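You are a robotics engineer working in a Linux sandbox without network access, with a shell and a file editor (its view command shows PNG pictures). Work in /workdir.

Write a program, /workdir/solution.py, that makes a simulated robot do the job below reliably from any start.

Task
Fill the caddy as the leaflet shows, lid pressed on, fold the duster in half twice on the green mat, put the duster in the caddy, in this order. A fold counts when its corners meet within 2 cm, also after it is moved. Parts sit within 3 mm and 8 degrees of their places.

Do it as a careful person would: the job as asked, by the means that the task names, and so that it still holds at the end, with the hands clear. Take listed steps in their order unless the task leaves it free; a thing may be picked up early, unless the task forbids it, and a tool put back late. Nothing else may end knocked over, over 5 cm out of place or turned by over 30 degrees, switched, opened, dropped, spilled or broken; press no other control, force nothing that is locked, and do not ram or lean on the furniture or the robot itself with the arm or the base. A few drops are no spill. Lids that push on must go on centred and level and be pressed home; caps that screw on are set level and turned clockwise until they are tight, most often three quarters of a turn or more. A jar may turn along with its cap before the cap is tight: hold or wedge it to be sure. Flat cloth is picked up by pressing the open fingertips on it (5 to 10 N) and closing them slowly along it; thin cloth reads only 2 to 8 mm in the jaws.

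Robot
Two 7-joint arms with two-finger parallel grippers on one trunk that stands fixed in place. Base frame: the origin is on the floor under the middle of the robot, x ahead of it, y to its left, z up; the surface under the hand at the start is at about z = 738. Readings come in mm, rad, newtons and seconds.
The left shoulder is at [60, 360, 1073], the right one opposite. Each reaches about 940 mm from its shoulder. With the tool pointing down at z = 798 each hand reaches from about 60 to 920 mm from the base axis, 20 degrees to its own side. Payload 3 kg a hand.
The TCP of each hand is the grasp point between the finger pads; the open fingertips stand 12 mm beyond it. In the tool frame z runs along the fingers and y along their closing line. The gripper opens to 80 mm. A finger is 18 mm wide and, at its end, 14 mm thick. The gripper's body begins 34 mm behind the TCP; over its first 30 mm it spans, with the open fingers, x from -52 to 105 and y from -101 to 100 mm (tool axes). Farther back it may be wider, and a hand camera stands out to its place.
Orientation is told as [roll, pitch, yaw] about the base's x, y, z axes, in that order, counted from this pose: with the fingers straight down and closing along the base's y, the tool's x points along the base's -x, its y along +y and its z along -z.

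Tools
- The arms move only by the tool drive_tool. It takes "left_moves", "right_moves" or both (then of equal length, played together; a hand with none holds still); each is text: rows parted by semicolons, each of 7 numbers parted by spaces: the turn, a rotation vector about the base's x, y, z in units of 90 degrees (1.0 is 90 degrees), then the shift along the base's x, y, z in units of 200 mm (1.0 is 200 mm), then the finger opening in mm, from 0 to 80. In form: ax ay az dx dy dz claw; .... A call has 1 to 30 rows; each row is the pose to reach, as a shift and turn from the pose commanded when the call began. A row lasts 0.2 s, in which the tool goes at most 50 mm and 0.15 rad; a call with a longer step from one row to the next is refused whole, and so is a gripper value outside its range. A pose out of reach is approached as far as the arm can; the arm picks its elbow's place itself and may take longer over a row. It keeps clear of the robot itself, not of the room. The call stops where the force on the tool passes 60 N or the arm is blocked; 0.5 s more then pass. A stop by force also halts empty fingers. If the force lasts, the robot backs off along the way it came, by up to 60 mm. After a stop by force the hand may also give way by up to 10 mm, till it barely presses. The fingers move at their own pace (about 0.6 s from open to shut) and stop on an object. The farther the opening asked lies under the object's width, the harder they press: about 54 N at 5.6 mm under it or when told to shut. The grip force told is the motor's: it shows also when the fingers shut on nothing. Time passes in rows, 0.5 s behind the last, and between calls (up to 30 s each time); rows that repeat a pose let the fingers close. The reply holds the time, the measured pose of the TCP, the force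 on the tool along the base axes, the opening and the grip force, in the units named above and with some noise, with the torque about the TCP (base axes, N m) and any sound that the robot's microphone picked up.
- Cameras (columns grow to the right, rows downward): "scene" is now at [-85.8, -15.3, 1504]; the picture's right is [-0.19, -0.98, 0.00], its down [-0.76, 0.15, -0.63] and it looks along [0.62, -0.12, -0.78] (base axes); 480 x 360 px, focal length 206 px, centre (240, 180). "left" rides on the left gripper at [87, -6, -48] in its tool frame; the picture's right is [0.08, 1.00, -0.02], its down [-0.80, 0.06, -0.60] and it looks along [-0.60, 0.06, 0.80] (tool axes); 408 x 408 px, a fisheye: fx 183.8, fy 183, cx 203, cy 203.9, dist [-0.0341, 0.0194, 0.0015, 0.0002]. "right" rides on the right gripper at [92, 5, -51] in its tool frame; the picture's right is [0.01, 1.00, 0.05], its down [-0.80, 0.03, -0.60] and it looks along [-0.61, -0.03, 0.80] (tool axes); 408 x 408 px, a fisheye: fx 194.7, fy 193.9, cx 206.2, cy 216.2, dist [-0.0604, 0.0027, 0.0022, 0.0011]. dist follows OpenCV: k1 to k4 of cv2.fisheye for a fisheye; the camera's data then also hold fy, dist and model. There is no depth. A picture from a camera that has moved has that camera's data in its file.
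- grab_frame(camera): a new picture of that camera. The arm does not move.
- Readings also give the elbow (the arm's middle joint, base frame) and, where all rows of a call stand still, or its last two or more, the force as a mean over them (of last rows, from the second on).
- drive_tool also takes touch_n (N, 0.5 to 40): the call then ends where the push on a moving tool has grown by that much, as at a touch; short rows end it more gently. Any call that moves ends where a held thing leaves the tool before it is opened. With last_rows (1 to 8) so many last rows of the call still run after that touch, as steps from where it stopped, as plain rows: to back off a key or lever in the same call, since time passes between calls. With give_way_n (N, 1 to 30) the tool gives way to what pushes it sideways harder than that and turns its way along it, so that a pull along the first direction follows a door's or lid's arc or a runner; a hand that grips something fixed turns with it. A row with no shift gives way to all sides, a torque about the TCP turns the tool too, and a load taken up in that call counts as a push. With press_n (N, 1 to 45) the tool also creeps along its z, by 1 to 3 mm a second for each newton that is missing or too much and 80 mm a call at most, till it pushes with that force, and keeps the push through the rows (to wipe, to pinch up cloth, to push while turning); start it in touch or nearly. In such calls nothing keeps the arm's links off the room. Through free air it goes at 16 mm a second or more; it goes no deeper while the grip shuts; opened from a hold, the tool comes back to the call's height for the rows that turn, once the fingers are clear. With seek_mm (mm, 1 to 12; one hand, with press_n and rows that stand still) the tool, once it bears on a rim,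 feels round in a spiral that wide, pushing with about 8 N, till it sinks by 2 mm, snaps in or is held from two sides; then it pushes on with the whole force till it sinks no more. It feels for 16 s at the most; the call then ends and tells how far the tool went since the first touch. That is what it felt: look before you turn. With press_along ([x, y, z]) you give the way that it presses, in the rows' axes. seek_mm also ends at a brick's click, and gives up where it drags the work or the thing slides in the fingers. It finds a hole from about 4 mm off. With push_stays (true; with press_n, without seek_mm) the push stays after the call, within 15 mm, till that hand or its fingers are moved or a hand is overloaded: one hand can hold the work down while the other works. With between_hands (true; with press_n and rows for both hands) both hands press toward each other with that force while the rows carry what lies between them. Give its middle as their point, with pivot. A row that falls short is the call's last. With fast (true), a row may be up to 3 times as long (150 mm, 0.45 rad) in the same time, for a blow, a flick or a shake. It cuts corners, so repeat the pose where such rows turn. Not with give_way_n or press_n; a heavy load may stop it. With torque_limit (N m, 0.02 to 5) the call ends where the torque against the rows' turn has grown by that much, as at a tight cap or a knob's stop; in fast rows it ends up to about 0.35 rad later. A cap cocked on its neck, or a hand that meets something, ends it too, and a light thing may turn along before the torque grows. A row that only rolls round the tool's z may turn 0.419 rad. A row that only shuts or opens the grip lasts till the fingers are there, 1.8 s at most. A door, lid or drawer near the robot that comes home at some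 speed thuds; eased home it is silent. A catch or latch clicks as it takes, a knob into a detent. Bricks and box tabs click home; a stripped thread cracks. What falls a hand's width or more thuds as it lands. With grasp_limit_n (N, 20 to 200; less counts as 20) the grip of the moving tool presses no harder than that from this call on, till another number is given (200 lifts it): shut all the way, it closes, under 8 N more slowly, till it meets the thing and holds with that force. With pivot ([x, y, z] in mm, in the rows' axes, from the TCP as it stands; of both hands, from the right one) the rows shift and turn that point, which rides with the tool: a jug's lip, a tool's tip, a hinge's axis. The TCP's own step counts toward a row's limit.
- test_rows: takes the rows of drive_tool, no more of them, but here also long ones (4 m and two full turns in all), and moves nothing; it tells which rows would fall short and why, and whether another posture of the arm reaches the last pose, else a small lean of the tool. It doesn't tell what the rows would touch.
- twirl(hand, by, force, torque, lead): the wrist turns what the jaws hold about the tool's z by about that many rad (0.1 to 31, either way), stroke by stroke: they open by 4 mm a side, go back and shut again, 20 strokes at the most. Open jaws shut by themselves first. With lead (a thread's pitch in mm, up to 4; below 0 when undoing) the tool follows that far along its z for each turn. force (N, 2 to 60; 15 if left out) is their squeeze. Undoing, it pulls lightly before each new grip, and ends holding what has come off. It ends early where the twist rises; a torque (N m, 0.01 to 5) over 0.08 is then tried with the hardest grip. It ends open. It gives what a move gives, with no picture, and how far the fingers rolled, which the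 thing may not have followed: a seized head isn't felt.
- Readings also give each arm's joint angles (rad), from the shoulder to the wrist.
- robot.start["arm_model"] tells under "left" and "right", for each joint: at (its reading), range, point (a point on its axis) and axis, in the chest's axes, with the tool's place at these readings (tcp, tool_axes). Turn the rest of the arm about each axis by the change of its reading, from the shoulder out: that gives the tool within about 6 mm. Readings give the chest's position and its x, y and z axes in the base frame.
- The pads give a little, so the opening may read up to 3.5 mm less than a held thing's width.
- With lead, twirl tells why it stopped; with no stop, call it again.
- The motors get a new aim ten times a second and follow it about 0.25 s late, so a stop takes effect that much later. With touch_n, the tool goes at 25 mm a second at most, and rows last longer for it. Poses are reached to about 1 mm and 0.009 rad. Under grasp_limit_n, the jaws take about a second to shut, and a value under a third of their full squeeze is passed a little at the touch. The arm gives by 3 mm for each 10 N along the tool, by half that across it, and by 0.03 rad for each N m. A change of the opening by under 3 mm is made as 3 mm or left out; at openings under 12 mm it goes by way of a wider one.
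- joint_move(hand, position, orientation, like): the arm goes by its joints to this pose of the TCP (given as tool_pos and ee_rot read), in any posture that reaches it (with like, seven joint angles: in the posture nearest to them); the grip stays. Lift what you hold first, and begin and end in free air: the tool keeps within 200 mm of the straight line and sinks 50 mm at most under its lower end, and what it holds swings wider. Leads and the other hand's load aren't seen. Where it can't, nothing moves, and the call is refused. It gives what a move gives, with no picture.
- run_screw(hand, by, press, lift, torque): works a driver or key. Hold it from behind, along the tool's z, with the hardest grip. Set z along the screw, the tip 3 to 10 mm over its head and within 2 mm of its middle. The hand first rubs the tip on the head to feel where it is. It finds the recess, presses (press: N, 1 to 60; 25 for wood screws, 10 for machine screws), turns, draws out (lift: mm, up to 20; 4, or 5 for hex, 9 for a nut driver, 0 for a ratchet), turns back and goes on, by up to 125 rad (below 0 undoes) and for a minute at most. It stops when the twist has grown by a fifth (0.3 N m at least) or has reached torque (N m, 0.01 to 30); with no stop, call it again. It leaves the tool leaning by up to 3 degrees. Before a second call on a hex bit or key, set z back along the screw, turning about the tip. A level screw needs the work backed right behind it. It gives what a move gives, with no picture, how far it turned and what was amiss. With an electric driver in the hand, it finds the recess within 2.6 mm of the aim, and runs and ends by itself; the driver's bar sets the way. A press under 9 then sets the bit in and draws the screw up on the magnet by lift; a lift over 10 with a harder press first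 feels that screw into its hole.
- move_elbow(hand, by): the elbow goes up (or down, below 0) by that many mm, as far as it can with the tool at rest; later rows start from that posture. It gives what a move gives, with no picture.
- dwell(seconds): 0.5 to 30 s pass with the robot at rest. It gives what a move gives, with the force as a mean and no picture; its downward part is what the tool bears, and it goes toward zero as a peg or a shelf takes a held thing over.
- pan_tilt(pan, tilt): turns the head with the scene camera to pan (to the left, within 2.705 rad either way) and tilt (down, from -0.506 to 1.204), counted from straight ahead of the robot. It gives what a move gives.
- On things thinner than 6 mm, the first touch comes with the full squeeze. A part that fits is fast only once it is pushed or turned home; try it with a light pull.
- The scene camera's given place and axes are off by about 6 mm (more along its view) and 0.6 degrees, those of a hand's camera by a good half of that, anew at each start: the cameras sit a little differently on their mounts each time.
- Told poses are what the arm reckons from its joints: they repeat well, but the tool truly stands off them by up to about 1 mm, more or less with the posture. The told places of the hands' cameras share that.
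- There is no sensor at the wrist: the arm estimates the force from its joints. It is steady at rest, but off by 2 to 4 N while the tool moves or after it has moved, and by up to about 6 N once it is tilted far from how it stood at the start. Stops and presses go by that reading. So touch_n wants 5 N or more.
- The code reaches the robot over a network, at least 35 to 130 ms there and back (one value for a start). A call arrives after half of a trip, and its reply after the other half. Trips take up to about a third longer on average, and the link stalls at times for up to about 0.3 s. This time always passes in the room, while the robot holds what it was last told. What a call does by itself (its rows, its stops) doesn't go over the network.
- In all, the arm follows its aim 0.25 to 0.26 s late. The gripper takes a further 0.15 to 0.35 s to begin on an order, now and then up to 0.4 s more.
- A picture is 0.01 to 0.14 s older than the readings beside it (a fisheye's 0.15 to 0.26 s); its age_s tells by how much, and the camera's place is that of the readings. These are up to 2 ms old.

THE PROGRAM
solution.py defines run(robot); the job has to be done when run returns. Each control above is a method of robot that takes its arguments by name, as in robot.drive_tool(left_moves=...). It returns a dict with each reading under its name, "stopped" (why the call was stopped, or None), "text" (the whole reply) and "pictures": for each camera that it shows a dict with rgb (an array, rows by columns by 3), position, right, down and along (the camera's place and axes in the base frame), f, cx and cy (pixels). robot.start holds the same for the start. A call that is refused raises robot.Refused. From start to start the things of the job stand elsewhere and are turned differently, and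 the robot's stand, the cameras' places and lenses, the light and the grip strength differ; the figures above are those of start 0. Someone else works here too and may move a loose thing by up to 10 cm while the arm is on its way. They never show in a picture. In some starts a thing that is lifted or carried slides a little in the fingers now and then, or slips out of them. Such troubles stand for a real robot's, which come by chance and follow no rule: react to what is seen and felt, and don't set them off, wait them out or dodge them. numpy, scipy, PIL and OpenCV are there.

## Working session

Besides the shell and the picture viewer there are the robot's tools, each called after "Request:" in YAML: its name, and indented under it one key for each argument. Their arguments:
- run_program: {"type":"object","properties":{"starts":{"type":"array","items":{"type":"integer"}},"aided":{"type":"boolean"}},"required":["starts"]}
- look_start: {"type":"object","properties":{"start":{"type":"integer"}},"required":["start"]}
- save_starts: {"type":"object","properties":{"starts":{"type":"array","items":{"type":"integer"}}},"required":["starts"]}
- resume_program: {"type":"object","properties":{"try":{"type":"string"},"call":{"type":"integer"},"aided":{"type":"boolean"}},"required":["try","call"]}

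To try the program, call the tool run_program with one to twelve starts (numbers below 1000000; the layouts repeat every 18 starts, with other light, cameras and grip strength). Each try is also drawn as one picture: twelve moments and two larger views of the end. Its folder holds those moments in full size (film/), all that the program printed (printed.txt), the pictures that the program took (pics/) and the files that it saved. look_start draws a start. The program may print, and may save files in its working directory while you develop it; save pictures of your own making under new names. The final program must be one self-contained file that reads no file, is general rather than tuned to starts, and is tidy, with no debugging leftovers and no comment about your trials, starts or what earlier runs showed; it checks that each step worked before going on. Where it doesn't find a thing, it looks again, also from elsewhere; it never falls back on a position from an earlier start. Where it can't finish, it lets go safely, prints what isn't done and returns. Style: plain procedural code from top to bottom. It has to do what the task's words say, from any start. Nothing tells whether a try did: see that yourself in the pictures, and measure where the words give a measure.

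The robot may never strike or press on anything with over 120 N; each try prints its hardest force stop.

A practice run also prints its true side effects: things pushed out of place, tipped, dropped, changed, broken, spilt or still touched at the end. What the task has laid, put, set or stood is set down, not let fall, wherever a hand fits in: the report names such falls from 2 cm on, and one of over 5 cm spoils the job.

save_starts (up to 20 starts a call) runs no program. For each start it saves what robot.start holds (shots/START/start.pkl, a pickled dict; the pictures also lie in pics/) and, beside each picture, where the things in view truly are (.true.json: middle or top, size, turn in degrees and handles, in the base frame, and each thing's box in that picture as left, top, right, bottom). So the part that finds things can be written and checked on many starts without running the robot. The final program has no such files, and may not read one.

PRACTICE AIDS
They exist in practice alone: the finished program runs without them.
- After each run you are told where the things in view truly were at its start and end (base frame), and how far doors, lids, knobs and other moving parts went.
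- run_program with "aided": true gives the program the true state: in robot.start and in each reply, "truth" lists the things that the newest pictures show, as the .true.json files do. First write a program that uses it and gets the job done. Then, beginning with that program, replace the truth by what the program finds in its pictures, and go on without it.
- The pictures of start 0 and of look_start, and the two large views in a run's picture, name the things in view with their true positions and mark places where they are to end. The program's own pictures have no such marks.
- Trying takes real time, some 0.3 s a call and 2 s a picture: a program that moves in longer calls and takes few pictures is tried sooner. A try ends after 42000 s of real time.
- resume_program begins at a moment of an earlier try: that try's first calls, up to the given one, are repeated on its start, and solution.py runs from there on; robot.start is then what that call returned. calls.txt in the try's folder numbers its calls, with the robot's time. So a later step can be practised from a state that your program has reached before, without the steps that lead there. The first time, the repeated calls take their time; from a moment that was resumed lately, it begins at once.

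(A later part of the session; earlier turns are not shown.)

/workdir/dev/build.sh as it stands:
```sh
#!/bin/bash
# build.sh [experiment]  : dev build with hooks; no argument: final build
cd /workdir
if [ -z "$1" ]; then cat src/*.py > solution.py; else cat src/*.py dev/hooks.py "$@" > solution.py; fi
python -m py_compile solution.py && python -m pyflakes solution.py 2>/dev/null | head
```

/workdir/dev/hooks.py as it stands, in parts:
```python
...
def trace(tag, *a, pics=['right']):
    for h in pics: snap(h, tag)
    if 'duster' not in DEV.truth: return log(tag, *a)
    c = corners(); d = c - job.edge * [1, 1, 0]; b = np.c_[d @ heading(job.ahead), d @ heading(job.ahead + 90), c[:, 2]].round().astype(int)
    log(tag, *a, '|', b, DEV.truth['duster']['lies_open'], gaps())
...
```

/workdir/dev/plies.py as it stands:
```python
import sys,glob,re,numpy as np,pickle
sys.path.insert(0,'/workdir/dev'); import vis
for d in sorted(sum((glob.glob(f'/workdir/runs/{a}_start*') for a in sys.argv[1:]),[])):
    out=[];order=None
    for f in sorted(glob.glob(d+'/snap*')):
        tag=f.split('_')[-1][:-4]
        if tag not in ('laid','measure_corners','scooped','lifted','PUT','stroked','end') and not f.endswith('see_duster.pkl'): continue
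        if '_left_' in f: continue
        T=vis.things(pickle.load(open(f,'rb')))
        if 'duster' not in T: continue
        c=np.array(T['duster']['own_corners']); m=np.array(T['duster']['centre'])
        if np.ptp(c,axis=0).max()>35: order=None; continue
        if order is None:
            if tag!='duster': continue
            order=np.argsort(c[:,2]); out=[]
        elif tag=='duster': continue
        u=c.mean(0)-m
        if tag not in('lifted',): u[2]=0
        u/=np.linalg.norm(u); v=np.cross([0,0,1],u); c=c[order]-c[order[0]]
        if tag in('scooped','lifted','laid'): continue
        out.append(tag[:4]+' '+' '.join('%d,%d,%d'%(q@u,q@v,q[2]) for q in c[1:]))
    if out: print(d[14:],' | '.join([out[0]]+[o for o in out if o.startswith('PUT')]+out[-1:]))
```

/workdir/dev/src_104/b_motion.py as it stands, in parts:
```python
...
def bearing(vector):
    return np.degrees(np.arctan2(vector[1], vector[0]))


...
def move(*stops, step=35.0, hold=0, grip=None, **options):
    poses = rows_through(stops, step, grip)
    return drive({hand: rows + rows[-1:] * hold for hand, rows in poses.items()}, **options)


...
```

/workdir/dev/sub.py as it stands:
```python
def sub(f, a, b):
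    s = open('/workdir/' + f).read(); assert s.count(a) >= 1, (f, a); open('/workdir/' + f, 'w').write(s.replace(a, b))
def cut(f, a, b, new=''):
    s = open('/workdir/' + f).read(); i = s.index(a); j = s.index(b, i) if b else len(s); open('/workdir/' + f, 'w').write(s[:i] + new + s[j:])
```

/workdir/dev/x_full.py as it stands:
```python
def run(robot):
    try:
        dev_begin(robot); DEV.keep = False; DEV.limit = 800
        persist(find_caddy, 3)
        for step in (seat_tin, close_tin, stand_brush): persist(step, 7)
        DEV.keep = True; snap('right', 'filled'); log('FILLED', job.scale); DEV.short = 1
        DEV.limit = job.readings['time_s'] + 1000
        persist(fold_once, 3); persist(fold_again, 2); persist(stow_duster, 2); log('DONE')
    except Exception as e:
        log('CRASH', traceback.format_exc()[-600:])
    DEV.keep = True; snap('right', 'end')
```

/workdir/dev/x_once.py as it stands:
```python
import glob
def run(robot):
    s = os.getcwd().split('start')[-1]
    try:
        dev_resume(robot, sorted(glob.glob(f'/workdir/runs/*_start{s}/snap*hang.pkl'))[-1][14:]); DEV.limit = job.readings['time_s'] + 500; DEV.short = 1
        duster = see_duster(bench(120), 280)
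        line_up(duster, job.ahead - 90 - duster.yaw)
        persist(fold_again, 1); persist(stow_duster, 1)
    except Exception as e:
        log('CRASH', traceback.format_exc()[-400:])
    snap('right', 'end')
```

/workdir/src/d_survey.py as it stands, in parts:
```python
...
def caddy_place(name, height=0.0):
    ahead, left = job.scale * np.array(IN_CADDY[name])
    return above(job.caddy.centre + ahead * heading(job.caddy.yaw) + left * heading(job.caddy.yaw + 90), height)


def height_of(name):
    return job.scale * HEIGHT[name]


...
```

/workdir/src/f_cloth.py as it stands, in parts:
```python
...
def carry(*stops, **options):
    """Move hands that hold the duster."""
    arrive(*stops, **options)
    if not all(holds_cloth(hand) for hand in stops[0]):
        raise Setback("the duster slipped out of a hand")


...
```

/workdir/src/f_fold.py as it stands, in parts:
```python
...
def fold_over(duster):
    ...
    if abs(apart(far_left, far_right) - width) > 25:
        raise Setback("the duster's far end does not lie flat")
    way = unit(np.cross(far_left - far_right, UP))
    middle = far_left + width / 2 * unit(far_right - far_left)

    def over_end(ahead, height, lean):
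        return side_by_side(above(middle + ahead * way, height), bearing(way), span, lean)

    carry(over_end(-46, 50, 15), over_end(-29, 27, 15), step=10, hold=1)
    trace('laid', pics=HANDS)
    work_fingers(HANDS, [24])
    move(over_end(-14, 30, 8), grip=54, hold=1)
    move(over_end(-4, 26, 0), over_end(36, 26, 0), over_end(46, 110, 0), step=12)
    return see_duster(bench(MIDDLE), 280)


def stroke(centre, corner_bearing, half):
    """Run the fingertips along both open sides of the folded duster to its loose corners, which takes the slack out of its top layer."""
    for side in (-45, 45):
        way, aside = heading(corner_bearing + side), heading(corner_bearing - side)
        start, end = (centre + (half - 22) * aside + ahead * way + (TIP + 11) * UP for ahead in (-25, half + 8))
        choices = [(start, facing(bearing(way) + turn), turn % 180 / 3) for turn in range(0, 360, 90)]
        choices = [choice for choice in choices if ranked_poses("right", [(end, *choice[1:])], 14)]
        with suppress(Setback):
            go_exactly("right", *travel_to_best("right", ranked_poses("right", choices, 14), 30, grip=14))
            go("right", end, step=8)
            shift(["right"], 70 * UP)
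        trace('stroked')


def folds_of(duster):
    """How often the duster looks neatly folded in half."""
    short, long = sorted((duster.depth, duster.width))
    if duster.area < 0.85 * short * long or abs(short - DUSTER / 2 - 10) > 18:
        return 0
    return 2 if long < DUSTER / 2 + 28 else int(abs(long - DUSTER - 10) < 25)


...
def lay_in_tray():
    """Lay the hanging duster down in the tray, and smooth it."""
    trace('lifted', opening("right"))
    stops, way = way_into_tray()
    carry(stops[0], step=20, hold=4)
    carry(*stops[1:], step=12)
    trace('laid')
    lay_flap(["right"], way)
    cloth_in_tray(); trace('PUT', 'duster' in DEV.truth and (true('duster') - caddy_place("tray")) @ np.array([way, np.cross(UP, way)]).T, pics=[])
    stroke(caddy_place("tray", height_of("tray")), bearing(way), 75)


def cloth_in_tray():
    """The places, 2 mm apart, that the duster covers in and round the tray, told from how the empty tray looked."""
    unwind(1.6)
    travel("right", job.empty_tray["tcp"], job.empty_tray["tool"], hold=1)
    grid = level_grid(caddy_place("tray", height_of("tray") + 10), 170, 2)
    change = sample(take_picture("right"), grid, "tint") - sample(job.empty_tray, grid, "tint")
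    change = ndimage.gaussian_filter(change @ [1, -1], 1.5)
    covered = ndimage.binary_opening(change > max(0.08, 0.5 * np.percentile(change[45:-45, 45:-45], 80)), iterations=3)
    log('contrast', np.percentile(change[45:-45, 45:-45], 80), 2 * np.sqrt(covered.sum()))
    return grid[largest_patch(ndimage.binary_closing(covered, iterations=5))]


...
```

View /tmp/a.png

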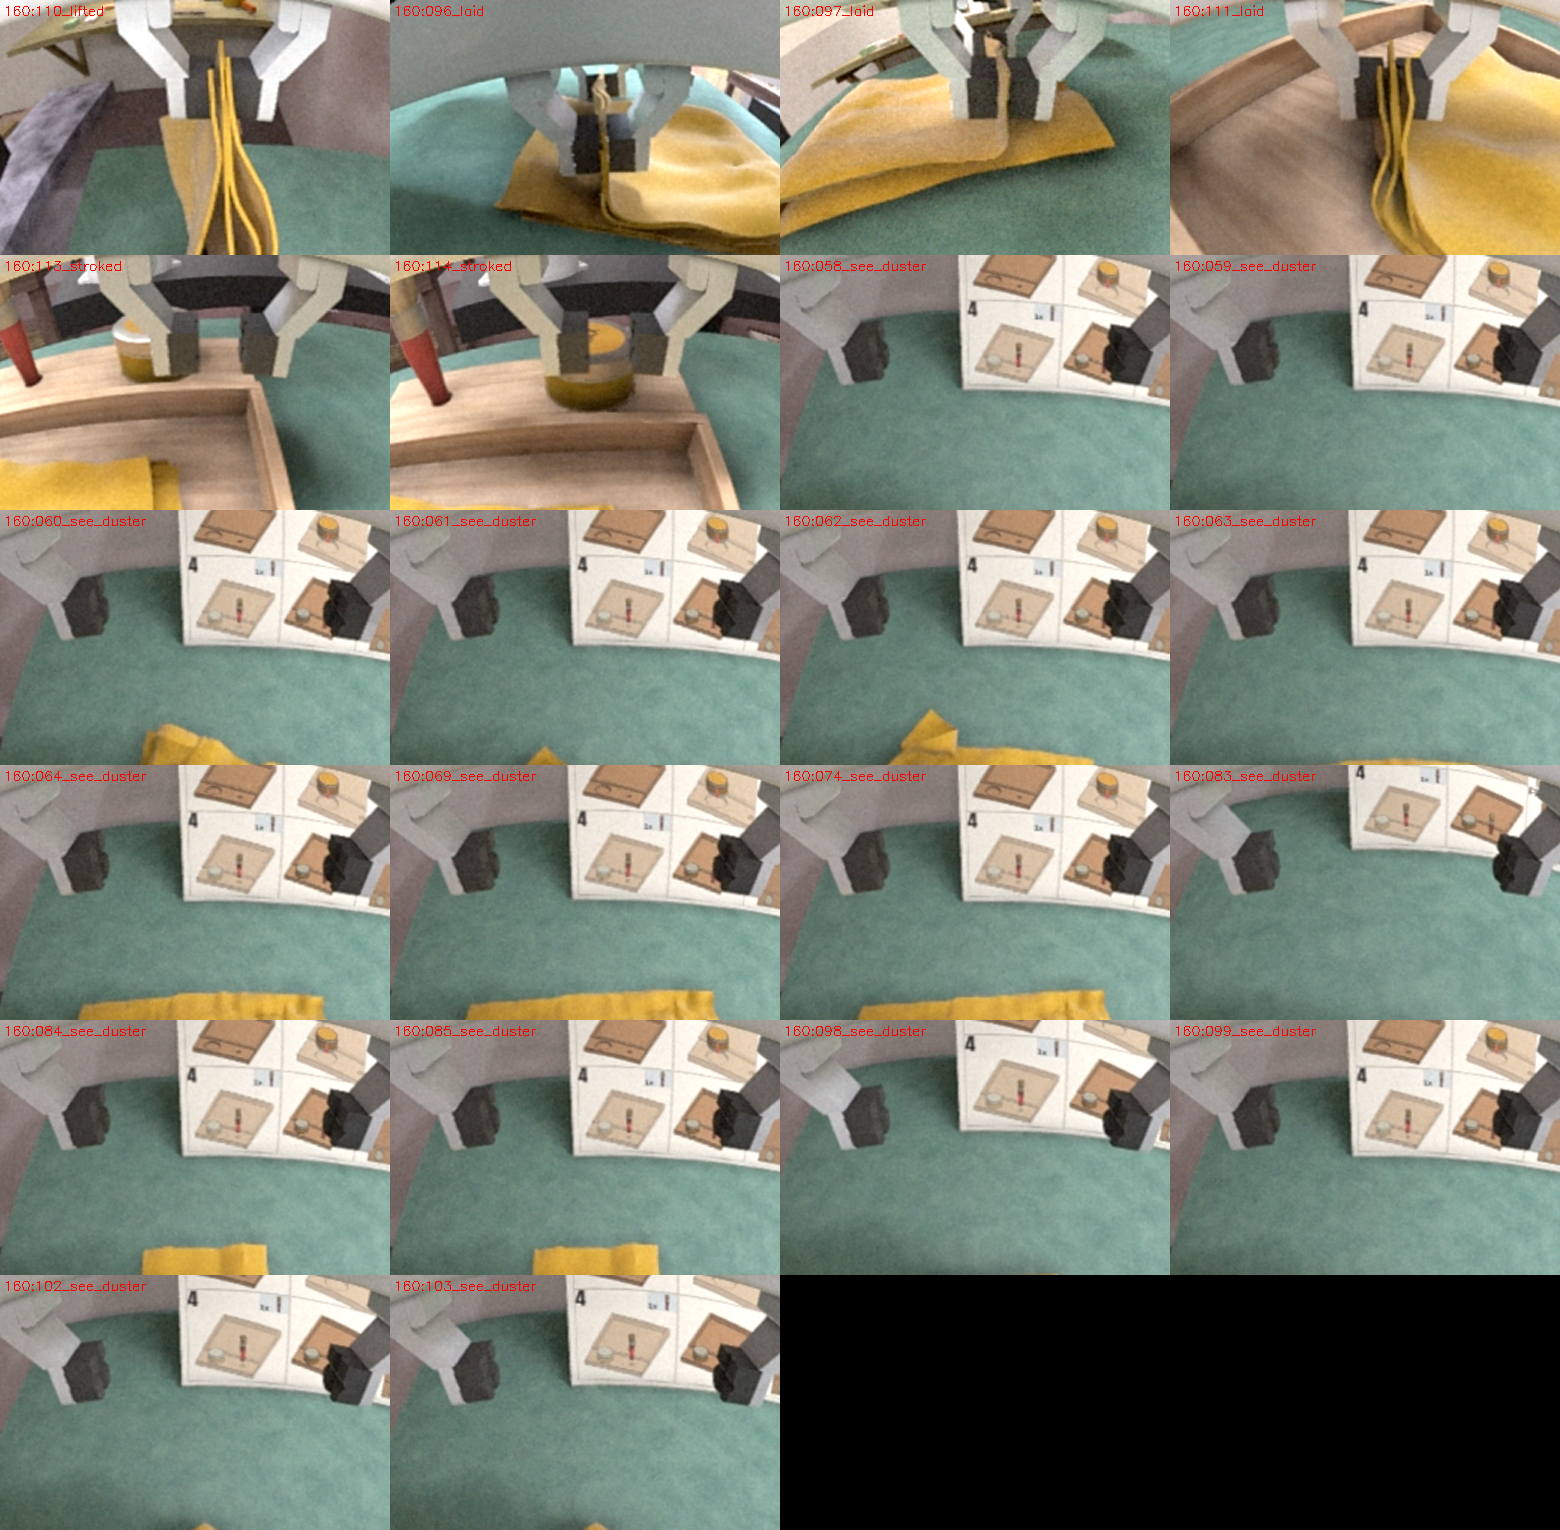

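```bash
cd /workdir && python - <<'E'
exec(open('dev/sub.py').read())
cut('src/f_fold.py','def stroke(','def folds_of')
sub('src/f_fold.py','''    stroke(caddy_place("tray", height_of("tray")), bearing(way), 75)
''','')
sub('src/f_fold.py','Lay the hanging duster down in the tray, and smooth it.','Lay the hanging duster down in the tray.')
sub('src/f_fold.py','''    carry(over_end(-46, 50, 15), over_end(-29, 27, 15), step=10, hold=1)''','''    carry(over_end(-42, 50, 15), over_end(-23, 27, 15), step=10, hold=1)''')
sub('src/f_fold.py','''    move(over_end(-14, 30, 8), grip=54, hold=1)
    move(over_end(-4, 26, 0), over_end(36, 26, 0), over_end(46, 110, 0), step=12)''','''    move(over_end(-8, 30, 8), grip=54, hold=1)
    move(over_end(2, 26, 0), over_end(40, 26, 0), over_end(50, 110, 0), step=12)''')
cut('src/f_fold.py',"    cloth_in_tray(); trace('PUT'","\n\ndef cloth_in_tray")
E
dev/build.sh dev/x_once.py; sed -n '/^def lay_in_tray/,/^def cloth_in/p' src/f_fold.py
```

```text
def lay_in_tray():
    """Lay the hanging duster down in the tray."""
    trace('lifted', opening("right"))
    stops, way = way_into_tray()
    carry(stops[0], step=20, hold=4)
    carry(*stops[1:], step=12)
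    trace('laid')
    lay_flap(["right"], way)


def cloth_in_tray():
```

Request:
resume_program:
  try: "104_start169"
  call: 362
  aided: true

```text
start 169: the program ran to its end; ended at 855 s after 145 calls; force stops 0; side effects: none; picture: runs/107_start169/film.png
truly, at the start (base frame, mm): wax tin middle [528.0, 79.0, 754.0], turned 141.0 degrees; wax brush middle [574.0, 293.0, 744.0], turned 172.0 degrees; tin lid middle [811.0, 321.0, 740.0], turned 24.0 degrees; duster middle [414.0, 208.0, 752.0], its own corners [[457.0, 262.0, 736.0], [508.0, 205.0, 748.0], [330.0, 180.0, 736.0], [374.0, 290.0, 736.0]], 22% lying open; green mat top [635.0, -18.0, 735.0], turned -89.0 degrees; caddy top [571.0, -303.0, 741.0], turned -83.0 degrees; waxing caddy leaflet middle [806.0, -32.0, 860.0], turned -94.0 degrees; caddy middle [536.0, -307.0, 749.0], turned -83.0 degrees
truly, at the end (base frame, mm): wax tin middle [427.0, -278.0, 766.0], turned 149.0 degrees; wax brush middle [440.0, -375.0, 798.0], turned 18.0 degrees; tin lid middle [427.0, -278.0, 784.0], turned 109.0 degrees; duster middle [576.0, -306.0, 744.0], its own corners [[498.0, -250.0, 743.0], [501.0, -252.0, 741.0], [508.0, -254.0, 747.0], [504.0, -250.0, 746.0]], 26% lying open; green mat top [635.0, -18.0, 735.0], turned -89.0 degrees; caddy top [573.0, -303.0, 741.0], turned -83.0 degrees; ladder rung middle [490.0, -554.0, 838.0], turned -89.0 degrees; ladder rung middle [432.0, -555.0, 838.0], turned -89.0 degrees; ladder rung middle [548.0, -553.0, 838.0], turned -89.0 degrees; caddy middle [538.0, -308.0, 749.0], turned -83.0 degrees; rung stand middle [490.0, -554.0, 749.0], turned 1.0 degrees
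```

Request:
resume_program:
  try: "104_start168"
  call: 439
  aided: true

```text
start 168: the program ran to its end; ended at 1014 s after 133 calls; force stops 0; side effects: none; picture: runs/108_start168/film.png
truly, at the start (base frame, mm): wax tin middle [706.0, 62.0, 757.0], turned -147.0 degrees; wax brush middle [740.0, 178.0, 746.0], turned 3.0 degrees; tin lid middle [887.0, 116.0, 742.0], turned -8.0 degrees; duster middle [587.0, 98.0, 753.0], its own corners [[691.0, 126.0, 737.0], [692.0, 27.0, 737.0], [520.0, 129.0, 760.0], [506.0, 218.0, 739.0]], 31% lying open; green mat top [771.0, -138.0, 736.0], turned -96.0 degrees; caddy top [646.0, -425.0, 743.0], turned -79.0 degrees; caddy middle [611.0, -432.0, 752.0], turned -79.0 degrees; ladder rung middle [512.0, -650.0, 836.0], turned -96.0 degrees
truly, at the end (base frame, mm): wax tin middle [494.0, -414.0, 769.0], turned -147.0 degrees; wax brush middle [518.0, -512.0, 801.0], turned -17.0 degrees; tin lid middle [494.0, -414.0, 787.0], turned 29.0 degrees; duster middle [649.0, -437.0, 747.0], its own corners [[575.0, -378.0, 746.0], [581.0, -383.0, 755.0], [578.0, -381.0, 753.0], [576.0, -379.0, 751.0]], 26% lying open; green mat top [771.0, -138.0, 736.0], turned -96.0 degrees; caddy top [646.0, -426.0, 743.0], turned -77.0 degrees; ladder rung middle [512.0, -650.0, 836.0], turned -96.0 degrees; ladder rung middle [569.0, -656.0, 836.0], turned -96.0 degrees; caddy middle [610.0, -434.0, 752.0], turned -77.0 degrees; ladder rung middle [625.0, -661.0, 836.0], turned -96.0 degrees; rung stand middle [569.0, -656.0, 751.0], turned -6.0 degrees
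```

```bash
cd /workdir && for r in 107 108; do grep -v wound runs/${r}_*/log.txt | cut -c1-230; done; python dev/plies.py 107 108
```

```text
[32 643] strip [[317,78,5],[31,65,11],[40,-85,11],[324,-69,7]] | [[317,78,2],[312,73,1],[28,56,1],[30,61,2]] 0.49 [7,6,284,288,290,283]
[44 679] SHORT in_reach<take_by_faces<fold_over left hand would fall short: row 9, 10, 11 (row 9: the arm would meet the robot's body; short by 10.0 mm and 0.0 rad; another posture of the arm reache
[47 681] SHORT in_reach<take_by_faces<fold_over left hand would fall short: row 9, 10 (row 9: the arm would meet the robot's body; short by 6.0 mm and 0.0 rad; another posture of the arm reaches the
[52 690] under | [[270,77,2],[265,71,1],[-14,65,-14],[-23,70,-6]] 0.50 [8,13,280,294,285,288]
[57 702] scooped 29 2.70 2.70 [-0.4,0.5,1.,2.9,-2.5,0.8,1.3] [-0.2,1.,1.1,2.6,-2.2,1.,1.] | [[268,76,2],[262,70,1],[-10,64,23],[-11,68,26]] 0.49 [9,5,273,281,280,274]
[60 708] far end [[267,75,3],[269,-69,3]] 149.46 263.00 [-0.9,2.5,0.] | [[268,76,2],[262,70,1],[182,63,95],[183,67,97]] 0.29 [9,5,124,128,128,124]
[63 710] laid | [[271,76,2],[265,70,1],[246,64,33],[247,68,35]] 0.26 [9,5,38,42,42,39]
[76 743] TWICE 153.32 155.06 0.97 | [[270,76,2],[265,70,1],[268,66,6],[270,71,4]] 0.26 [8,6,7,5,11,6]
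[92 771] contrast 0.00 0.00
[112 788] READY | [[75,1,2],[83,0,1],[84,5,6],[79,4,4]] 0.27 [8,6,7,5,11,6]
[121 810] SHORT in_reach<take_by_faces<lift_by_corners right hand would fall short: row 9, 10, 11, 12, 13 (row 9: the arm would meet the robot's body; short by 23.0 mm and 0.0 rad; another posture of the a
[123 811] SHORT in_reach<take_by_faces<lift_by_corners right hand would fall short: row 9, 10, 11, 12 (row 9: the arm would meet the robot's body; short by 18.0 mm and 0.0 rad; another posture of the arm r
[125 812] SHORT in_reach<take_by_faces<lift_by_corners right hand would fall short: row 8, 9, 10 (row 8: the arm would meet the robot's body; short by 11.0 mm and 0.0 rad; another posture of the arm reache
[127 813] SHORT in_reach<take_by_faces<lift_by_corners right hand would fall short: row 9 (row 9: the arm would meet the robot's body; short by 24.0 mm and 0.0 rad; another posture of the arm reaches the l
[128 813] FELL arrive<take_by_faces<lift_by_corners [-0.2,-0.4,-0.2,2.4,-0.1,1.1,-0.3] [-0.,1.2,1.2,2.4,-2.,1.4,0.8] m can: row 18 (row 18: the arm would meet the robot's body; short by 10.0 mm and 0.0 rad) right joints allow a tu
[130 819] under | [[-29,-1,-4],[-22,-2,-4],[-22,3,5],[-26,1,3]] 0.26 [7,5,10,8,12,9]
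[133 827] scooped 29 4.10 [-0.,1.2,1.2,2.4,-2.,1.4,0.8] | [[-17,-1,28],[-12,0,19],[-15,2,28],[-16,1,28]] 0.24 [10,1,10,2,4,10]
[135 832] lifted 4.10 | [[178,-2,280],[177,-1,270],[180,1,278],[179,0,279]] 0.10 [10,2,9,2,4,9]
[136 832] way 135 0 0 0
[139 845] laid | [[233,-359,47],[233,-357,37],[235,-358,44],[235,-358,46]] 0.24 [10,2,7,2,4,9]
[143 853] contrast 0.62 138.78
[143 853] STOWED 26.88 [143.5,138.8] | [[201,-335,8],[204,-337,6],[211,-339,12],[207,-335,11]] 0.26 [4,6,9,7,11,6]
[33 821] strip [[317,78,12],[30,65,8],[39,-81,-2],[326,-52,-1]] | [[318,80,1],[29,62,1],[29,65,3],[316,78,4]] 0.50 [289,287,4,4,289,287]
[47 859] under | [[274,62,1],[-19,71,-5],[-19,75,-1],[273,60,4]] 0.50 [294,292,6,4,294,292]
[52 871] scooped 35 2.60 2.60 [-0.7,0.9,1.,2.5,-2.6,0.7,0.8] [-0.1,0.8,0.8,2.3,-2.2,0.8,1.] | [[269,66,1],[-15,71,22],[-15,74,23],[267,65,4]] 0.49 [285,283,3,4,285,283]
[55 876] far end [[267,67,3],[261,-65,3]] 147.06 265.80 [-7.9,3.7,-0.] | [[269,67,1],[185,71,93],[186,74,93],[267,65,4]] 0.28 [124,121,3,4,124,121]
[58 878] laid | [[269,67,1],[245,64,34],[247,68,33],[268,66,4]] 0.26 [41,36,4,3,39,38]
[71 909] TWICE 154.00 157.00 0.95 | [[270,71,1],[268,67,8],[269,70,5],[268,70,3]] 0.26 [8,2,4,3,4,6]
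[87 932] contrast 0.02 0.00
[107 948] READY | [[79,0,1],[85,0,8],[81,0,5],[81,0,3]] 0.26 [9,2,5,3,4,6]
[117 973] under | [[-30,0,-3],[-25,1,6],[-29,0,2],[-28,0,0]] 0.25 [10,2,6,4,5,7]
[120 982] scooped 42 4.30 [0.1,0.9,0.9,2.1,-2.,1.2,0.9] | [[-17,0,23],[-18,1,28],[-19,0,27],[-19,0,26]] 0.26 [5,1,2,4,4,2]
[122 987] lifted 4.10 | [[178,0,280],[181,1,283],[180,0,284],[179,0,282]] 0.10 [4,2,2,2,4,2]
[123 987] way 135 0 0 0
[127 1000] laid | [[210,-448,46],[212,-447,49],[212,-448,49],[210,-447,48]] 0.24 [4,2,1,2,4,2]
[131 1009] contrast 1.00 140.37
[131 1009] STOWED 27.01 [148.3,140.8] | [[178,-429,10],[185,-433,19],[182,-431,17],[180,-429,15]] 0.26 [12,3,4,5,8,8]
107_start169 dust 7,0,1 4,-2,3 0,-4,5 | end 3,0,2 -1,-3,5 -6,-2,6
108_start168 dust -2,0,2 -1,0,4 -4,-1,7 | end -1,0,5 -4,0,7 -7,0,9
```

```bash
cd /workdir && dev/build.sh dev/x_full.py && df -h /workdir | tail -1
```

```text
/dev/vda        252G  7.8G   74G  10% /
```

Request:
run_program:
  starts: [160,164,166,167,172,173,174,175,176,177,180,184]
  aided: true

```text
start 160: the program ran to its end; ended at 879 s after 508 calls; force stops 0; side effects: none; picture: runs/109_start160/film.png
truly, at the start (base frame, mm): wax tin middle [648.0, -63.0, 757.0], turned 142.0 degrees; wax brush middle [678.0, 169.0, 746.0], turned 164.0 degrees; tin lid middle [698.0, 20.0, 742.0], turned 146.0 degrees; duster middle [543.0, 117.0, 754.0], its own corners [[642.0, 167.0, 738.0], [638.0, 95.0, 751.0], [471.0, 103.0, 737.0], [520.0, 213.0, 737.0]], 24% lying open; green mat top [698.0, -147.0, 736.0], turned -97.0 degrees; caddy top [574.0, -455.0, 742.0], turned -106.0 degrees; caddy middle [538.0, -444.0, 752.0], turned -106.0 degrees
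truly, at the end (base frame, mm): wax tin middle [447.0, -369.0, 769.0], turned 142.0 degrees; wax brush middle [419.0, -469.0, 803.0], turned -146.0 degrees; tin lid middle [447.0, -369.0, 789.0], turned 145.0 degrees; duster middle [580.0, -455.0, 749.0], its own corners [[531.0, -372.0, 745.0], [524.0, -373.0, 745.0], [545.0, -383.0, 770.0], [541.0, -377.0, 753.0]], 27% lying open; green mat top [698.0, -147.0, 736.0], turned -97.0 degrees; caddy top [580.0, -456.0, 742.0], turned -106.0 degrees; caddy middle [543.0, -445.0, 752.0], turned -106.0 degrees; ladder rung middle [495.0, -675.0, 835.0], turned -85.0 degrees; ladder rung middle [439.0, -681.0, 835.0], turned -85.0 degrees; ladder rung middle [383.0, -686.0, 835.0], turned -85.0 degrees; rung stand middle [439.0, -681.0, 750.0], turned 5.0 degrees

start 164: the program ran to its end; ended at 936 s after 572 calls; force stops 0; side effects: none; picture: runs/109_start164/film.png
truly, at the start (base frame, mm): wax tin middle [842.0, 411.0, 758.0], turned -158.0 degrees; wax brush middle [590.0, 329.0, 747.0], turned -174.0 degrees; tin lid middle [625.0, 63.0, 744.0], turned 73.0 degrees; duster middle [459.0, 223.0, 757.0], its own corners [[517.0, 317.0, 741.0], [543.0, 257.0, 745.0], [449.0, 238.0, 789.0], [349.0, 249.0, 739.0]], 22% lying open; green mat top [725.0, 42.0, 738.0], turned -75.0 degrees; caddy top [698.0, -294.0, 744.0], turned -78.0 degrees; caddy middle [664.0, -301.0, 753.0], turned -78.0 degrees
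truly, at the end (base frame, mm): wax tin middle [552.0, -288.0, 769.0], turned -133.0 degrees; wax brush middle [575.0, -380.0, 800.0], turned 35.0 degrees; tin lid middle [552.0, -288.0, 787.0], turned 69.0 degrees; duster middle [700.0, -304.0, 749.0], its own corners [[624.0, -246.0, 748.0], [619.0, -245.0, 747.0], [630.0, -251.0, 754.0], [632.0, -249.0, 751.0]], 26% lying open; green mat top [725.0, 42.0, 738.0], turned -75.0 degrees; caddy top [697.0, -296.0, 744.0], turned -76.0 degrees; ladder rung middle [659.0, -528.0, 842.0], turned -75.0 degrees; ladder rung middle [716.0, -513.0, 842.0], turned -75.0 degrees; ladder rung middle [773.0, -498.0, 842.0], turned -75.0 degrees; caddy middle [664.0, -304.0, 753.0], turned -76.0 degrees; rung stand middle [716.0, -513.0, 753.0], turned 15.0 degrees

start 166: the program ran to its end; ended at 1095 s after 619 calls; force stops 0; side effects: none; picture: runs/109_start166/film.png
truly, at the start (base frame, mm): wax tin middle [678.0, -187.0, 757.0], turned 179.0 degrees; wax brush middle [609.0, 47.0, 746.0], turned 157.0 degrees; tin lid middle [693.0, -3.0, 742.0], turned -31.0 degrees; duster middle [422.0, -33.0, 752.0], its own corners [[473.0, 18.0, 737.0], [527.0, -35.0, 750.0], [360.0, -32.0, 737.0], [348.0, 37.0, 737.0]], 25% lying open; green mat top [592.0, -269.0, 736.0], turned -104.0 degrees; caddy top [427.0, -528.0, 742.0], turned -84.0 degrees; caddy middle [389.0, -532.0, 752.0], turned -84.0 degrees
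truly, at the end (base frame, mm): wax tin middle [273.0, -503.0, 770.0], turned -103.0 degrees; wax brush middle [285.0, -607.0, 803.0], turned -126.0 degrees; tin lid middle [273.0, -503.0, 789.0], turned -64.0 degrees; duster middle [431.0, -539.0, 746.0], its own corners [[366.0, -477.0, 747.0], [367.0, -476.0, 745.0], [363.0, -474.0, 743.0], [366.0, -484.0, 749.0]], 26% lying open; green mat top [592.0, -269.0, 736.0], turned -104.0 degrees; caddy top [428.0, -531.0, 742.0], turned -83.0 degrees; caddy middle [390.0, -535.0, 752.0], turned -83.0 degrees; ladder rung middle [375.0, -767.0, 836.0], turned -104.0 degrees

start 167: the program ran to its end; ended at 338 s after 269 calls; force stops 0; side effects: none; picture: runs/109_start167/film.png
truly, at the start (base frame, mm): wax tin middle [673.0, 106.0, 755.0], turned 174.0 degrees; wax brush middle [559.0, 245.0, 743.0], turned -154.0 degrees; tin lid middle [783.0, 326.0, 740.0], turned 39.0 degrees; duster middle [474.0, 113.0, 750.0], its own corners [[538.0, 211.0, 735.0], [567.0, 152.0, 756.0], [413.0, 39.0, 735.0], [387.0, 166.0, 735.0]], 26% lying open; green mat top [782.0, 21.0, 734.0], turned -56.0 degrees; caddy top [898.0, -287.0, 740.0], turned -54.0 degrees
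truly, at the end (base frame, mm): wax tin middle [750.0, -337.0, 767.0], turned -165.0 degrees; wax brush middle [559.0, 245.0, 743.0], turned -154.0 degrees; tin lid middle [783.0, 326.0, 740.0], turned 39.0 degrees; duster middle [474.0, 113.0, 750.0], its own corners [[538.0, 211.0, 735.0], [567.0, 152.0, 756.0], [413.0, 39.0, 735.0], [387.0, 166.0, 735.0]], 26% lying open; green mat top [782.0, 21.0, 734.0], turned -56.0 degrees; caddy top [898.0, -287.0, 740.0], turned -54.0 degrees; ladder rung middle [914.0, -537.0, 833.0], turned -56.0 degrees; caddy middle [868.0, -309.0, 749.0], turned -54.0 degrees; ladder rung middle [960.0, -505.0, 833.0], turned -56.0 degrees; ladder rung middle [1007.0, -474.0, 833.0], turned -56.0 degrees; rung stand middle [960.0, -505.0, 748.0], turned 34.0 degrees

start 172: the program ran to its end; ended at 935 s after 551 calls; force stops 0; side effects: none; picture: runs/109_start172/film.png
truly, at the start (base frame, mm): wax tin middle [824.0, 336.0, 772.0], turned -36.0 degrees; wax brush middle [622.0, 233.0, 760.0], turned 173.0 degrees; tin lid middle [799.0, 179.0, 756.0], turned -146.0 degrees; duster middle [461.0, 161.0, 769.0], its own corners [[516.0, 231.0, 751.0], [550.0, 148.0, 762.0], [403.0, 149.0, 751.0], [389.0, 234.0, 751.0]], 21% lying open; green mat top [692.0, -75.0, 751.0], turned -88.0 degrees; caddy top [613.0, -346.0, 757.0], turned -72.0 degrees; caddy middle [577.0, -357.0, 766.0], turned -72.0 degrees; waxing caddy leaflet middle [915.0, -120.0, 875.0], turned -88.0 degrees; ladder rung middle [622.0, -614.0, 853.0], turned -88.0 degrees; ladder rung middle [564.0, -616.0, 853.0], turned -88.0 degrees; ladder rung middle [506.0, -618.0, 853.0], turned -88.0 degrees
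truly, at the end (base frame, mm): wax tin middle [456.0, -347.0, 784.0], turned -16.0 degrees; wax brush middle [487.0, -447.0, 818.0], turned 73.0 degrees; tin lid middle [456.0, -347.0, 804.0], turned -142.0 degrees; duster middle [614.0, -346.0, 764.0], its own corners [[529.0, -301.0, 760.0], [526.0, -305.0, 761.0], [536.0, -307.0, 775.0], [537.0, -302.0, 768.0]], 26% lying open; green mat top [692.0, -75.0, 751.0], turned -88.0 degrees; caddy top [614.0, -346.0, 757.0], turned -72.0 degrees; ladder rung middle [506.0, -618.0, 853.0], turned -88.0 degrees; ladder rung middle [564.0, -616.0, 853.0], turned -88.0 degrees; ladder rung middle [622.0, -614.0, 853.0], turned -88.0 degrees; caddy middle [578.0, -358.0, 766.0], turned -72.0 degrees; rung stand middle [564.0, -616.0, 765.0], turned 2.0 degrees

start 173: the program ran to its end; ended at 819 s after 463 calls; force stops 0; side effects: none; picture: runs/109_start173/film.png
truly, at the start (base frame, mm): wax tin middle [807.0, 125.0, 764.0], turned 43.0 degrees; wax brush middle [637.0, 148.0, 753.0], turned -3.0 degrees; tin lid middle [572.0, -24.0, 750.0], turned 38.0 degrees; duster middle [484.0, 120.0, 760.0], its own corners [[601.0, 131.0, 745.0], [566.0, 69.0, 758.0], [379.0, 120.0, 745.0], [454.0, 218.0, 745.0]], 26% lying open; green mat top [633.0, -169.0, 744.0], turned -102.0 degrees; caddy top [486.0, -431.0, 750.0], turned -108.0 degrees; caddy middle [453.0, -420.0, 759.0], turned -108.0 degrees; waxing caddy leaflet middle [795.0, -324.0, 878.0], turned -101.0 degrees
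truly, at the end (base frame, mm): wax tin middle [372.0, -350.0, 775.0], turned 52.0 degrees; wax brush middle [343.0, -441.0, 806.0], turned 149.0 degrees; tin lid middle [372.0, -350.0, 793.0], turned 35.0 degrees; duster middle [488.0, -441.0, 756.0], its own corners [[452.0, -361.0, 760.0], [451.0, -359.0, 758.0], [447.0, -351.0, 753.0], [447.0, -354.0, 751.0]], 26% lying open; green mat top [633.0, -169.0, 744.0], turned -102.0 degrees; caddy top [491.0, -432.0, 750.0], turned -108.0 degrees; caddy middle [458.0, -422.0, 759.0], turned -108.0 degrees; ladder rung middle [438.0, -675.0, 857.0], turned -102.0 degrees; ladder rung middle [375.0, -662.0, 857.0], turned -102.0 degrees; ladder rung middle [313.0, -648.0, 857.0], turned -102.0 degrees; waxing caddy leaflet middle [795.0, -324.0, 878.0], turned -101.0 degrees; rung stand middle [375.0, -662.0, 761.0], turned -12.0 degrees

start 174: the program ran to its end; ended at 1008 s after 621 calls; force stops 0; side effects: none; picture: runs/109_start174/film.png
truly, at the start (base frame, mm): wax tin middle [888.0, 204.0, 760.0], turned 60.0 degrees; wax brush middle [621.0, 274.0, 750.0], turned 11.0 degrees; tin lid middle [775.0, 309.0, 746.0], turned 46.0 degrees; duster middle [476.0, 214.0, 761.0], its own corners [[521.0, 299.0, 745.0], [576.0, 223.0, 747.0], [407.0, 204.0, 741.0], [427.0, 289.0, 741.0]], 23% lying open; green mat top [694.0, -35.0, 741.0], turned -88.0 degrees; caddy top [596.0, -336.0, 746.0], turned -93.0 degrees; caddy middle [560.0, -334.0, 755.0], turned -93.0 degrees; waxing caddy leaflet middle [856.0, -145.0, 869.0], turned -95.0 degrees
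truly, at the end (base frame, mm): wax tin middle [458.0, -286.0, 772.0], turned 60.0 degrees; wax brush middle [452.0, -383.0, 803.0], turned 22.0 degrees; tin lid middle [458.0, -286.0, 790.0], turned 119.0 degrees; duster middle [592.0, -342.0, 750.0], its own corners [[538.0, -266.0, 748.0], [536.0, -268.0, 747.0], [539.0, -275.0, 752.0], [540.0, -272.0, 750.0]], 26% lying open; green mat top [694.0, -35.0, 741.0], turned -88.0 degrees; caddy top [595.0, -337.0, 746.0], turned -93.0 degrees; ladder rung middle [500.0, -577.0, 850.0], turned -88.0 degrees; ladder rung middle [562.0, -575.0, 850.0], turned -88.0 degrees; ladder rung middle [624.0, -572.0, 850.0], turned -88.0 degrees; caddy middle [560.0, -335.0, 755.0], turned -93.0 degrees; rung stand middle [562.0, -575.0, 756.0], turned 2.0 degrees

start 175: the program ran to its end; ended at 1164 s after 625 calls; force stops 0; side effects: none; picture: runs/109_start175/film.png
truly, at the start (base frame, mm): wax tin middle [543.0, -93.0, 765.0], turned -13.0 degrees; wax brush middle [731.0, 134.0, 754.0], turned 161.0 degrees; tin lid middle [926.0, 189.0, 751.0], turned -145.0 degrees; duster middle [568.0, 167.0, 764.0], its own corners [[636.0, 223.0, 746.0], [651.0, 135.0, 749.0], [543.0, 186.0, 793.0], [555.0, 267.0, 746.0]], 21% lying open; green mat top [733.0, -182.0, 745.0], turned -100.0 degrees; caddy top [588.0, -450.0, 751.0], turned -93.0 degrees; caddy middle [553.0, -448.0, 760.0], turned -93.0 degrees
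truly, at the end (base frame, mm): wax brush middle [446.0, -492.0, 807.0], turned 29.0 degrees; tin lid middle [452.0, -396.0, 794.0], turned -144.0 degrees; duster middle [590.0, -449.0, 756.0], its own corners [[524.0, -378.0, 755.0], [533.0, -384.0, 759.0], [531.0, -380.0, 758.0], [525.0, -378.0, 757.0]], 26% lying open; green mat top [733.0, -182.0, 745.0], turned -100.0 degrees; caddy top [588.0, -448.0, 751.0], turned -94.0 degrees; ladder rung middle [430.0, -672.0, 852.0], turned -100.0 degrees; caddy middle [553.0, -446.0, 760.0], turned -94.0 degrees; ladder rung middle [490.0, -682.0, 852.0], turned -100.0 degrees; ladder rung middle [550.0, -693.0, 852.0], turned -100.0 degrees; rung stand middle [490.0, -682.0, 760.0], turned -10.0 degrees

start 176: the program ran to its end; ended at 940 s after 552 calls; force stops 0; side effects: none; picture: runs/109_start176/film.png
truly, at the start (base frame, mm): wax tin middle [853.0, 136.0, 765.0], turned -134.0 degrees; wax brush middle [661.0, 112.0, 755.0], turned -1.0 degrees; tin lid middle [748.0, 190.0, 751.0], turned 10.0 degrees; duster middle [523.0, 129.0, 766.0], its own corners [[612.0, 176.0, 747.0], [607.0, 85.0, 757.0], [452.0, 142.0, 747.0], [495.0, 217.0, 747.0]], 21% lying open; green mat top [669.0, -206.0, 746.0], turned -100.0 degrees; caddy top [514.0, -472.0, 752.0], turned -96.0 degrees; caddy middle [480.0, -468.0, 760.0], turned -96.0 degrees; waxing caddy leaflet middle [809.0, -162.0, 881.0], turned -92.0 degrees; ladder rung middle [428.0, -706.0, 855.0], turned -100.0 degrees; ladder rung middle [488.0, -717.0, 855.0], turned -100.0 degrees; ladder rung middle [367.0, -696.0, 855.0], turned -100.0 degrees
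truly, at the end (base frame, mm): wax tin middle [373.0, -425.0, 776.0], turned -92.0 degrees; wax brush middle [368.0, -521.0, 807.0], turned 0.0 degrees; tin lid middle [373.0, -425.0, 794.0], turned 28.0 degrees; duster middle [509.0, -487.0, 755.0], its own corners [[453.0, -410.0, 754.0], [452.0, -411.0, 752.0], [452.0, -418.0, 759.0], [454.0, -412.0, 756.0]], 26% lying open; green mat top [669.0, -206.0, 746.0], turned -100.0 degrees; caddy top [508.0, -476.0, 752.0], turned -93.0 degrees; caddy middle [474.0, -474.0, 760.0], turned -93.0 degrees; ladder rung middle [428.0, -706.0, 855.0], turned -100.0 degrees; ladder rung middle [367.0, -696.0, 855.0], turned -100.0 degrees; ladder rung middle [488.0, -717.0, 855.0], turned -100.0 degrees

start 177: the program ran to its end; ended at 930 s after 517 calls; force stops 0; side effects: none; picture: runs/109_start177/film.png
truly, at the start (base frame, mm): wax tin middle [682.0, 60.0, 761.0], turned 41.0 degrees; wax brush middle [565.0, 227.0, 750.0], turned -157.0 degrees; tin lid middle [772.0, 384.0, 746.0], turned -57.0 degrees; duster middle [459.0, 109.0, 756.0], its own corners [[508.0, 204.0, 742.0], [549.0, 133.0, 751.0], [396.0, 77.0, 742.0], [348.0, 111.0, 742.0]], 25% lying open; green mat top [781.0, -5.0, 741.0], turned -58.0 degrees; caddy top [856.0, -287.0, 747.0], turned -41.0 degrees; caddy middle [832.0, -314.0, 756.0], turned -41.0 degrees
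truly, at the end (base frame, mm): wax tin middle [732.0, -367.0, 773.0], turned 95.0 degrees; wax brush middle [808.0, -432.0, 805.0], turned 62.0 degrees; tin lid middle [732.0, -367.0, 792.0], turned 28.0 degrees; duster middle [864.0, -291.0, 751.0], its own corners [[770.0, -293.0, 754.0], [777.0, -294.0, 758.0], [772.0, -293.0, 757.0], [773.0, -295.0, 755.0]], 26% lying open; green mat top [781.0, -5.0, 741.0], turned -58.0 degrees; caddy top [860.0, -286.0, 747.0], turned -40.0 degrees

start 180: the program ran to its end; ended at 976 s after 574 calls; force stops 0; side effects: none; picture: runs/109_start180/film.png
truly, at the start (base frame, mm): wax tin middle [774.0, 75.0, 757.0], turned 113.0 degrees; wax brush middle [653.0, 184.0, 747.0], turned 169.0 degrees; tin lid middle [744.0, 258.0, 743.0], turned 63.0 degrees; duster middle [500.0, 203.0, 754.0], its own corners [[593.0, 241.0, 739.0], [589.0, 159.0, 752.0], [394.0, 193.0, 738.0], [473.0, 301.0, 738.0]], 27% lying open; green mat top [699.0, -129.0, 738.0], turned -92.0 degrees; caddy top [583.0, -429.0, 743.0], turned -85.0 degrees; caddy middle [548.0, -432.0, 752.0], turned -85.0 degrees; waxing caddy leaflet middle [848.0, -241.0, 865.0], turned -85.0 degrees; ladder rung middle [529.0, -657.0, 848.0], turned -92.0 degrees; ladder rung middle [466.0, -655.0, 848.0], turned -92.0 degrees; ladder rung middle [591.0, -660.0, 848.0], turned -92.0 degrees
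truly, at the end (base frame, mm): wax brush middle [450.0, -495.0, 800.0], turned 19.0 degrees; tin lid middle [441.0, -397.0, 787.0], turned 68.0 degrees; duster middle [588.0, -435.0, 748.0], its own corners [[518.0, -375.0, 749.0], [518.0, -371.0, 746.0], [514.0, -372.0, 744.0], [524.0, -378.0, 752.0]], 25% lying open; green mat top [699.0, -129.0, 738.0], turned -92.0 degrees; caddy top [585.0, -429.0, 743.0], turned -85.0 degrees; ladder rung middle [466.0, -655.0, 848.0], turned -92.0 degrees; ladder rung middle [529.0, -657.0, 848.0], turned -92.0 degrees; caddy middle [550.0, -432.0, 752.0], turned -85.0 degrees; ladder rung middle [591.0, -660.0, 848.0], turned -92.0 degrees; rung stand middle [529.0, -657.0, 753.0], turned -2.0 degrees

start 184: the program ran to its end; ended at 774 s after 474 calls; force stops 0; side effects: none; picture: runs/109_start184/film.png
truly, at the start (base frame, mm): wax tin middle [678.0, -187.0, 757.0], turned 179.0 degrees; wax brush middle [609.0, 47.0, 746.0], turned 157.0 degrees; tin lid middle [693.0, -3.0, 742.0], turned -31.0 degrees; duster middle [422.0, -33.0, 752.0], its own corners [[473.0, 18.0, 737.0], [527.0, -35.0, 750.0], [360.0, -32.0, 737.0], [348.0, 37.0, 737.0]], 25% lying open; green mat top [592.0, -269.0, 736.0], turned -104.0 degrees; caddy top [427.0, -528.0, 742.0], turned -84.0 degrees; waxing caddy leaflet middle [817.0, -337.0, 863.0], turned -104.0 degrees; caddy middle [389.0, -532.0, 752.0], turned -84.0 degrees
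truly, at the end (base frame, mm): wax tin middle [271.0, -497.0, 770.0], turned -160.0 degrees; wax brush middle [282.0, -601.0, 803.0], turned -131.0 degrees; tin lid middle [271.0, -497.0, 789.0], turned -70.0 degrees; duster middle [427.0, -528.0, 749.0], its own corners [[351.0, -470.0, 744.0], [348.0, -474.0, 744.0], [355.0, -477.0, 754.0], [359.0, -473.0, 751.0]], 26% lying open; green mat top [592.0, -269.0, 736.0], turned -104.0 degrees; caddy top [426.0, -528.0, 742.0], turned -84.0 degrees; caddy middle [388.0, -532.0, 752.0], turned -84.0 degrees
```

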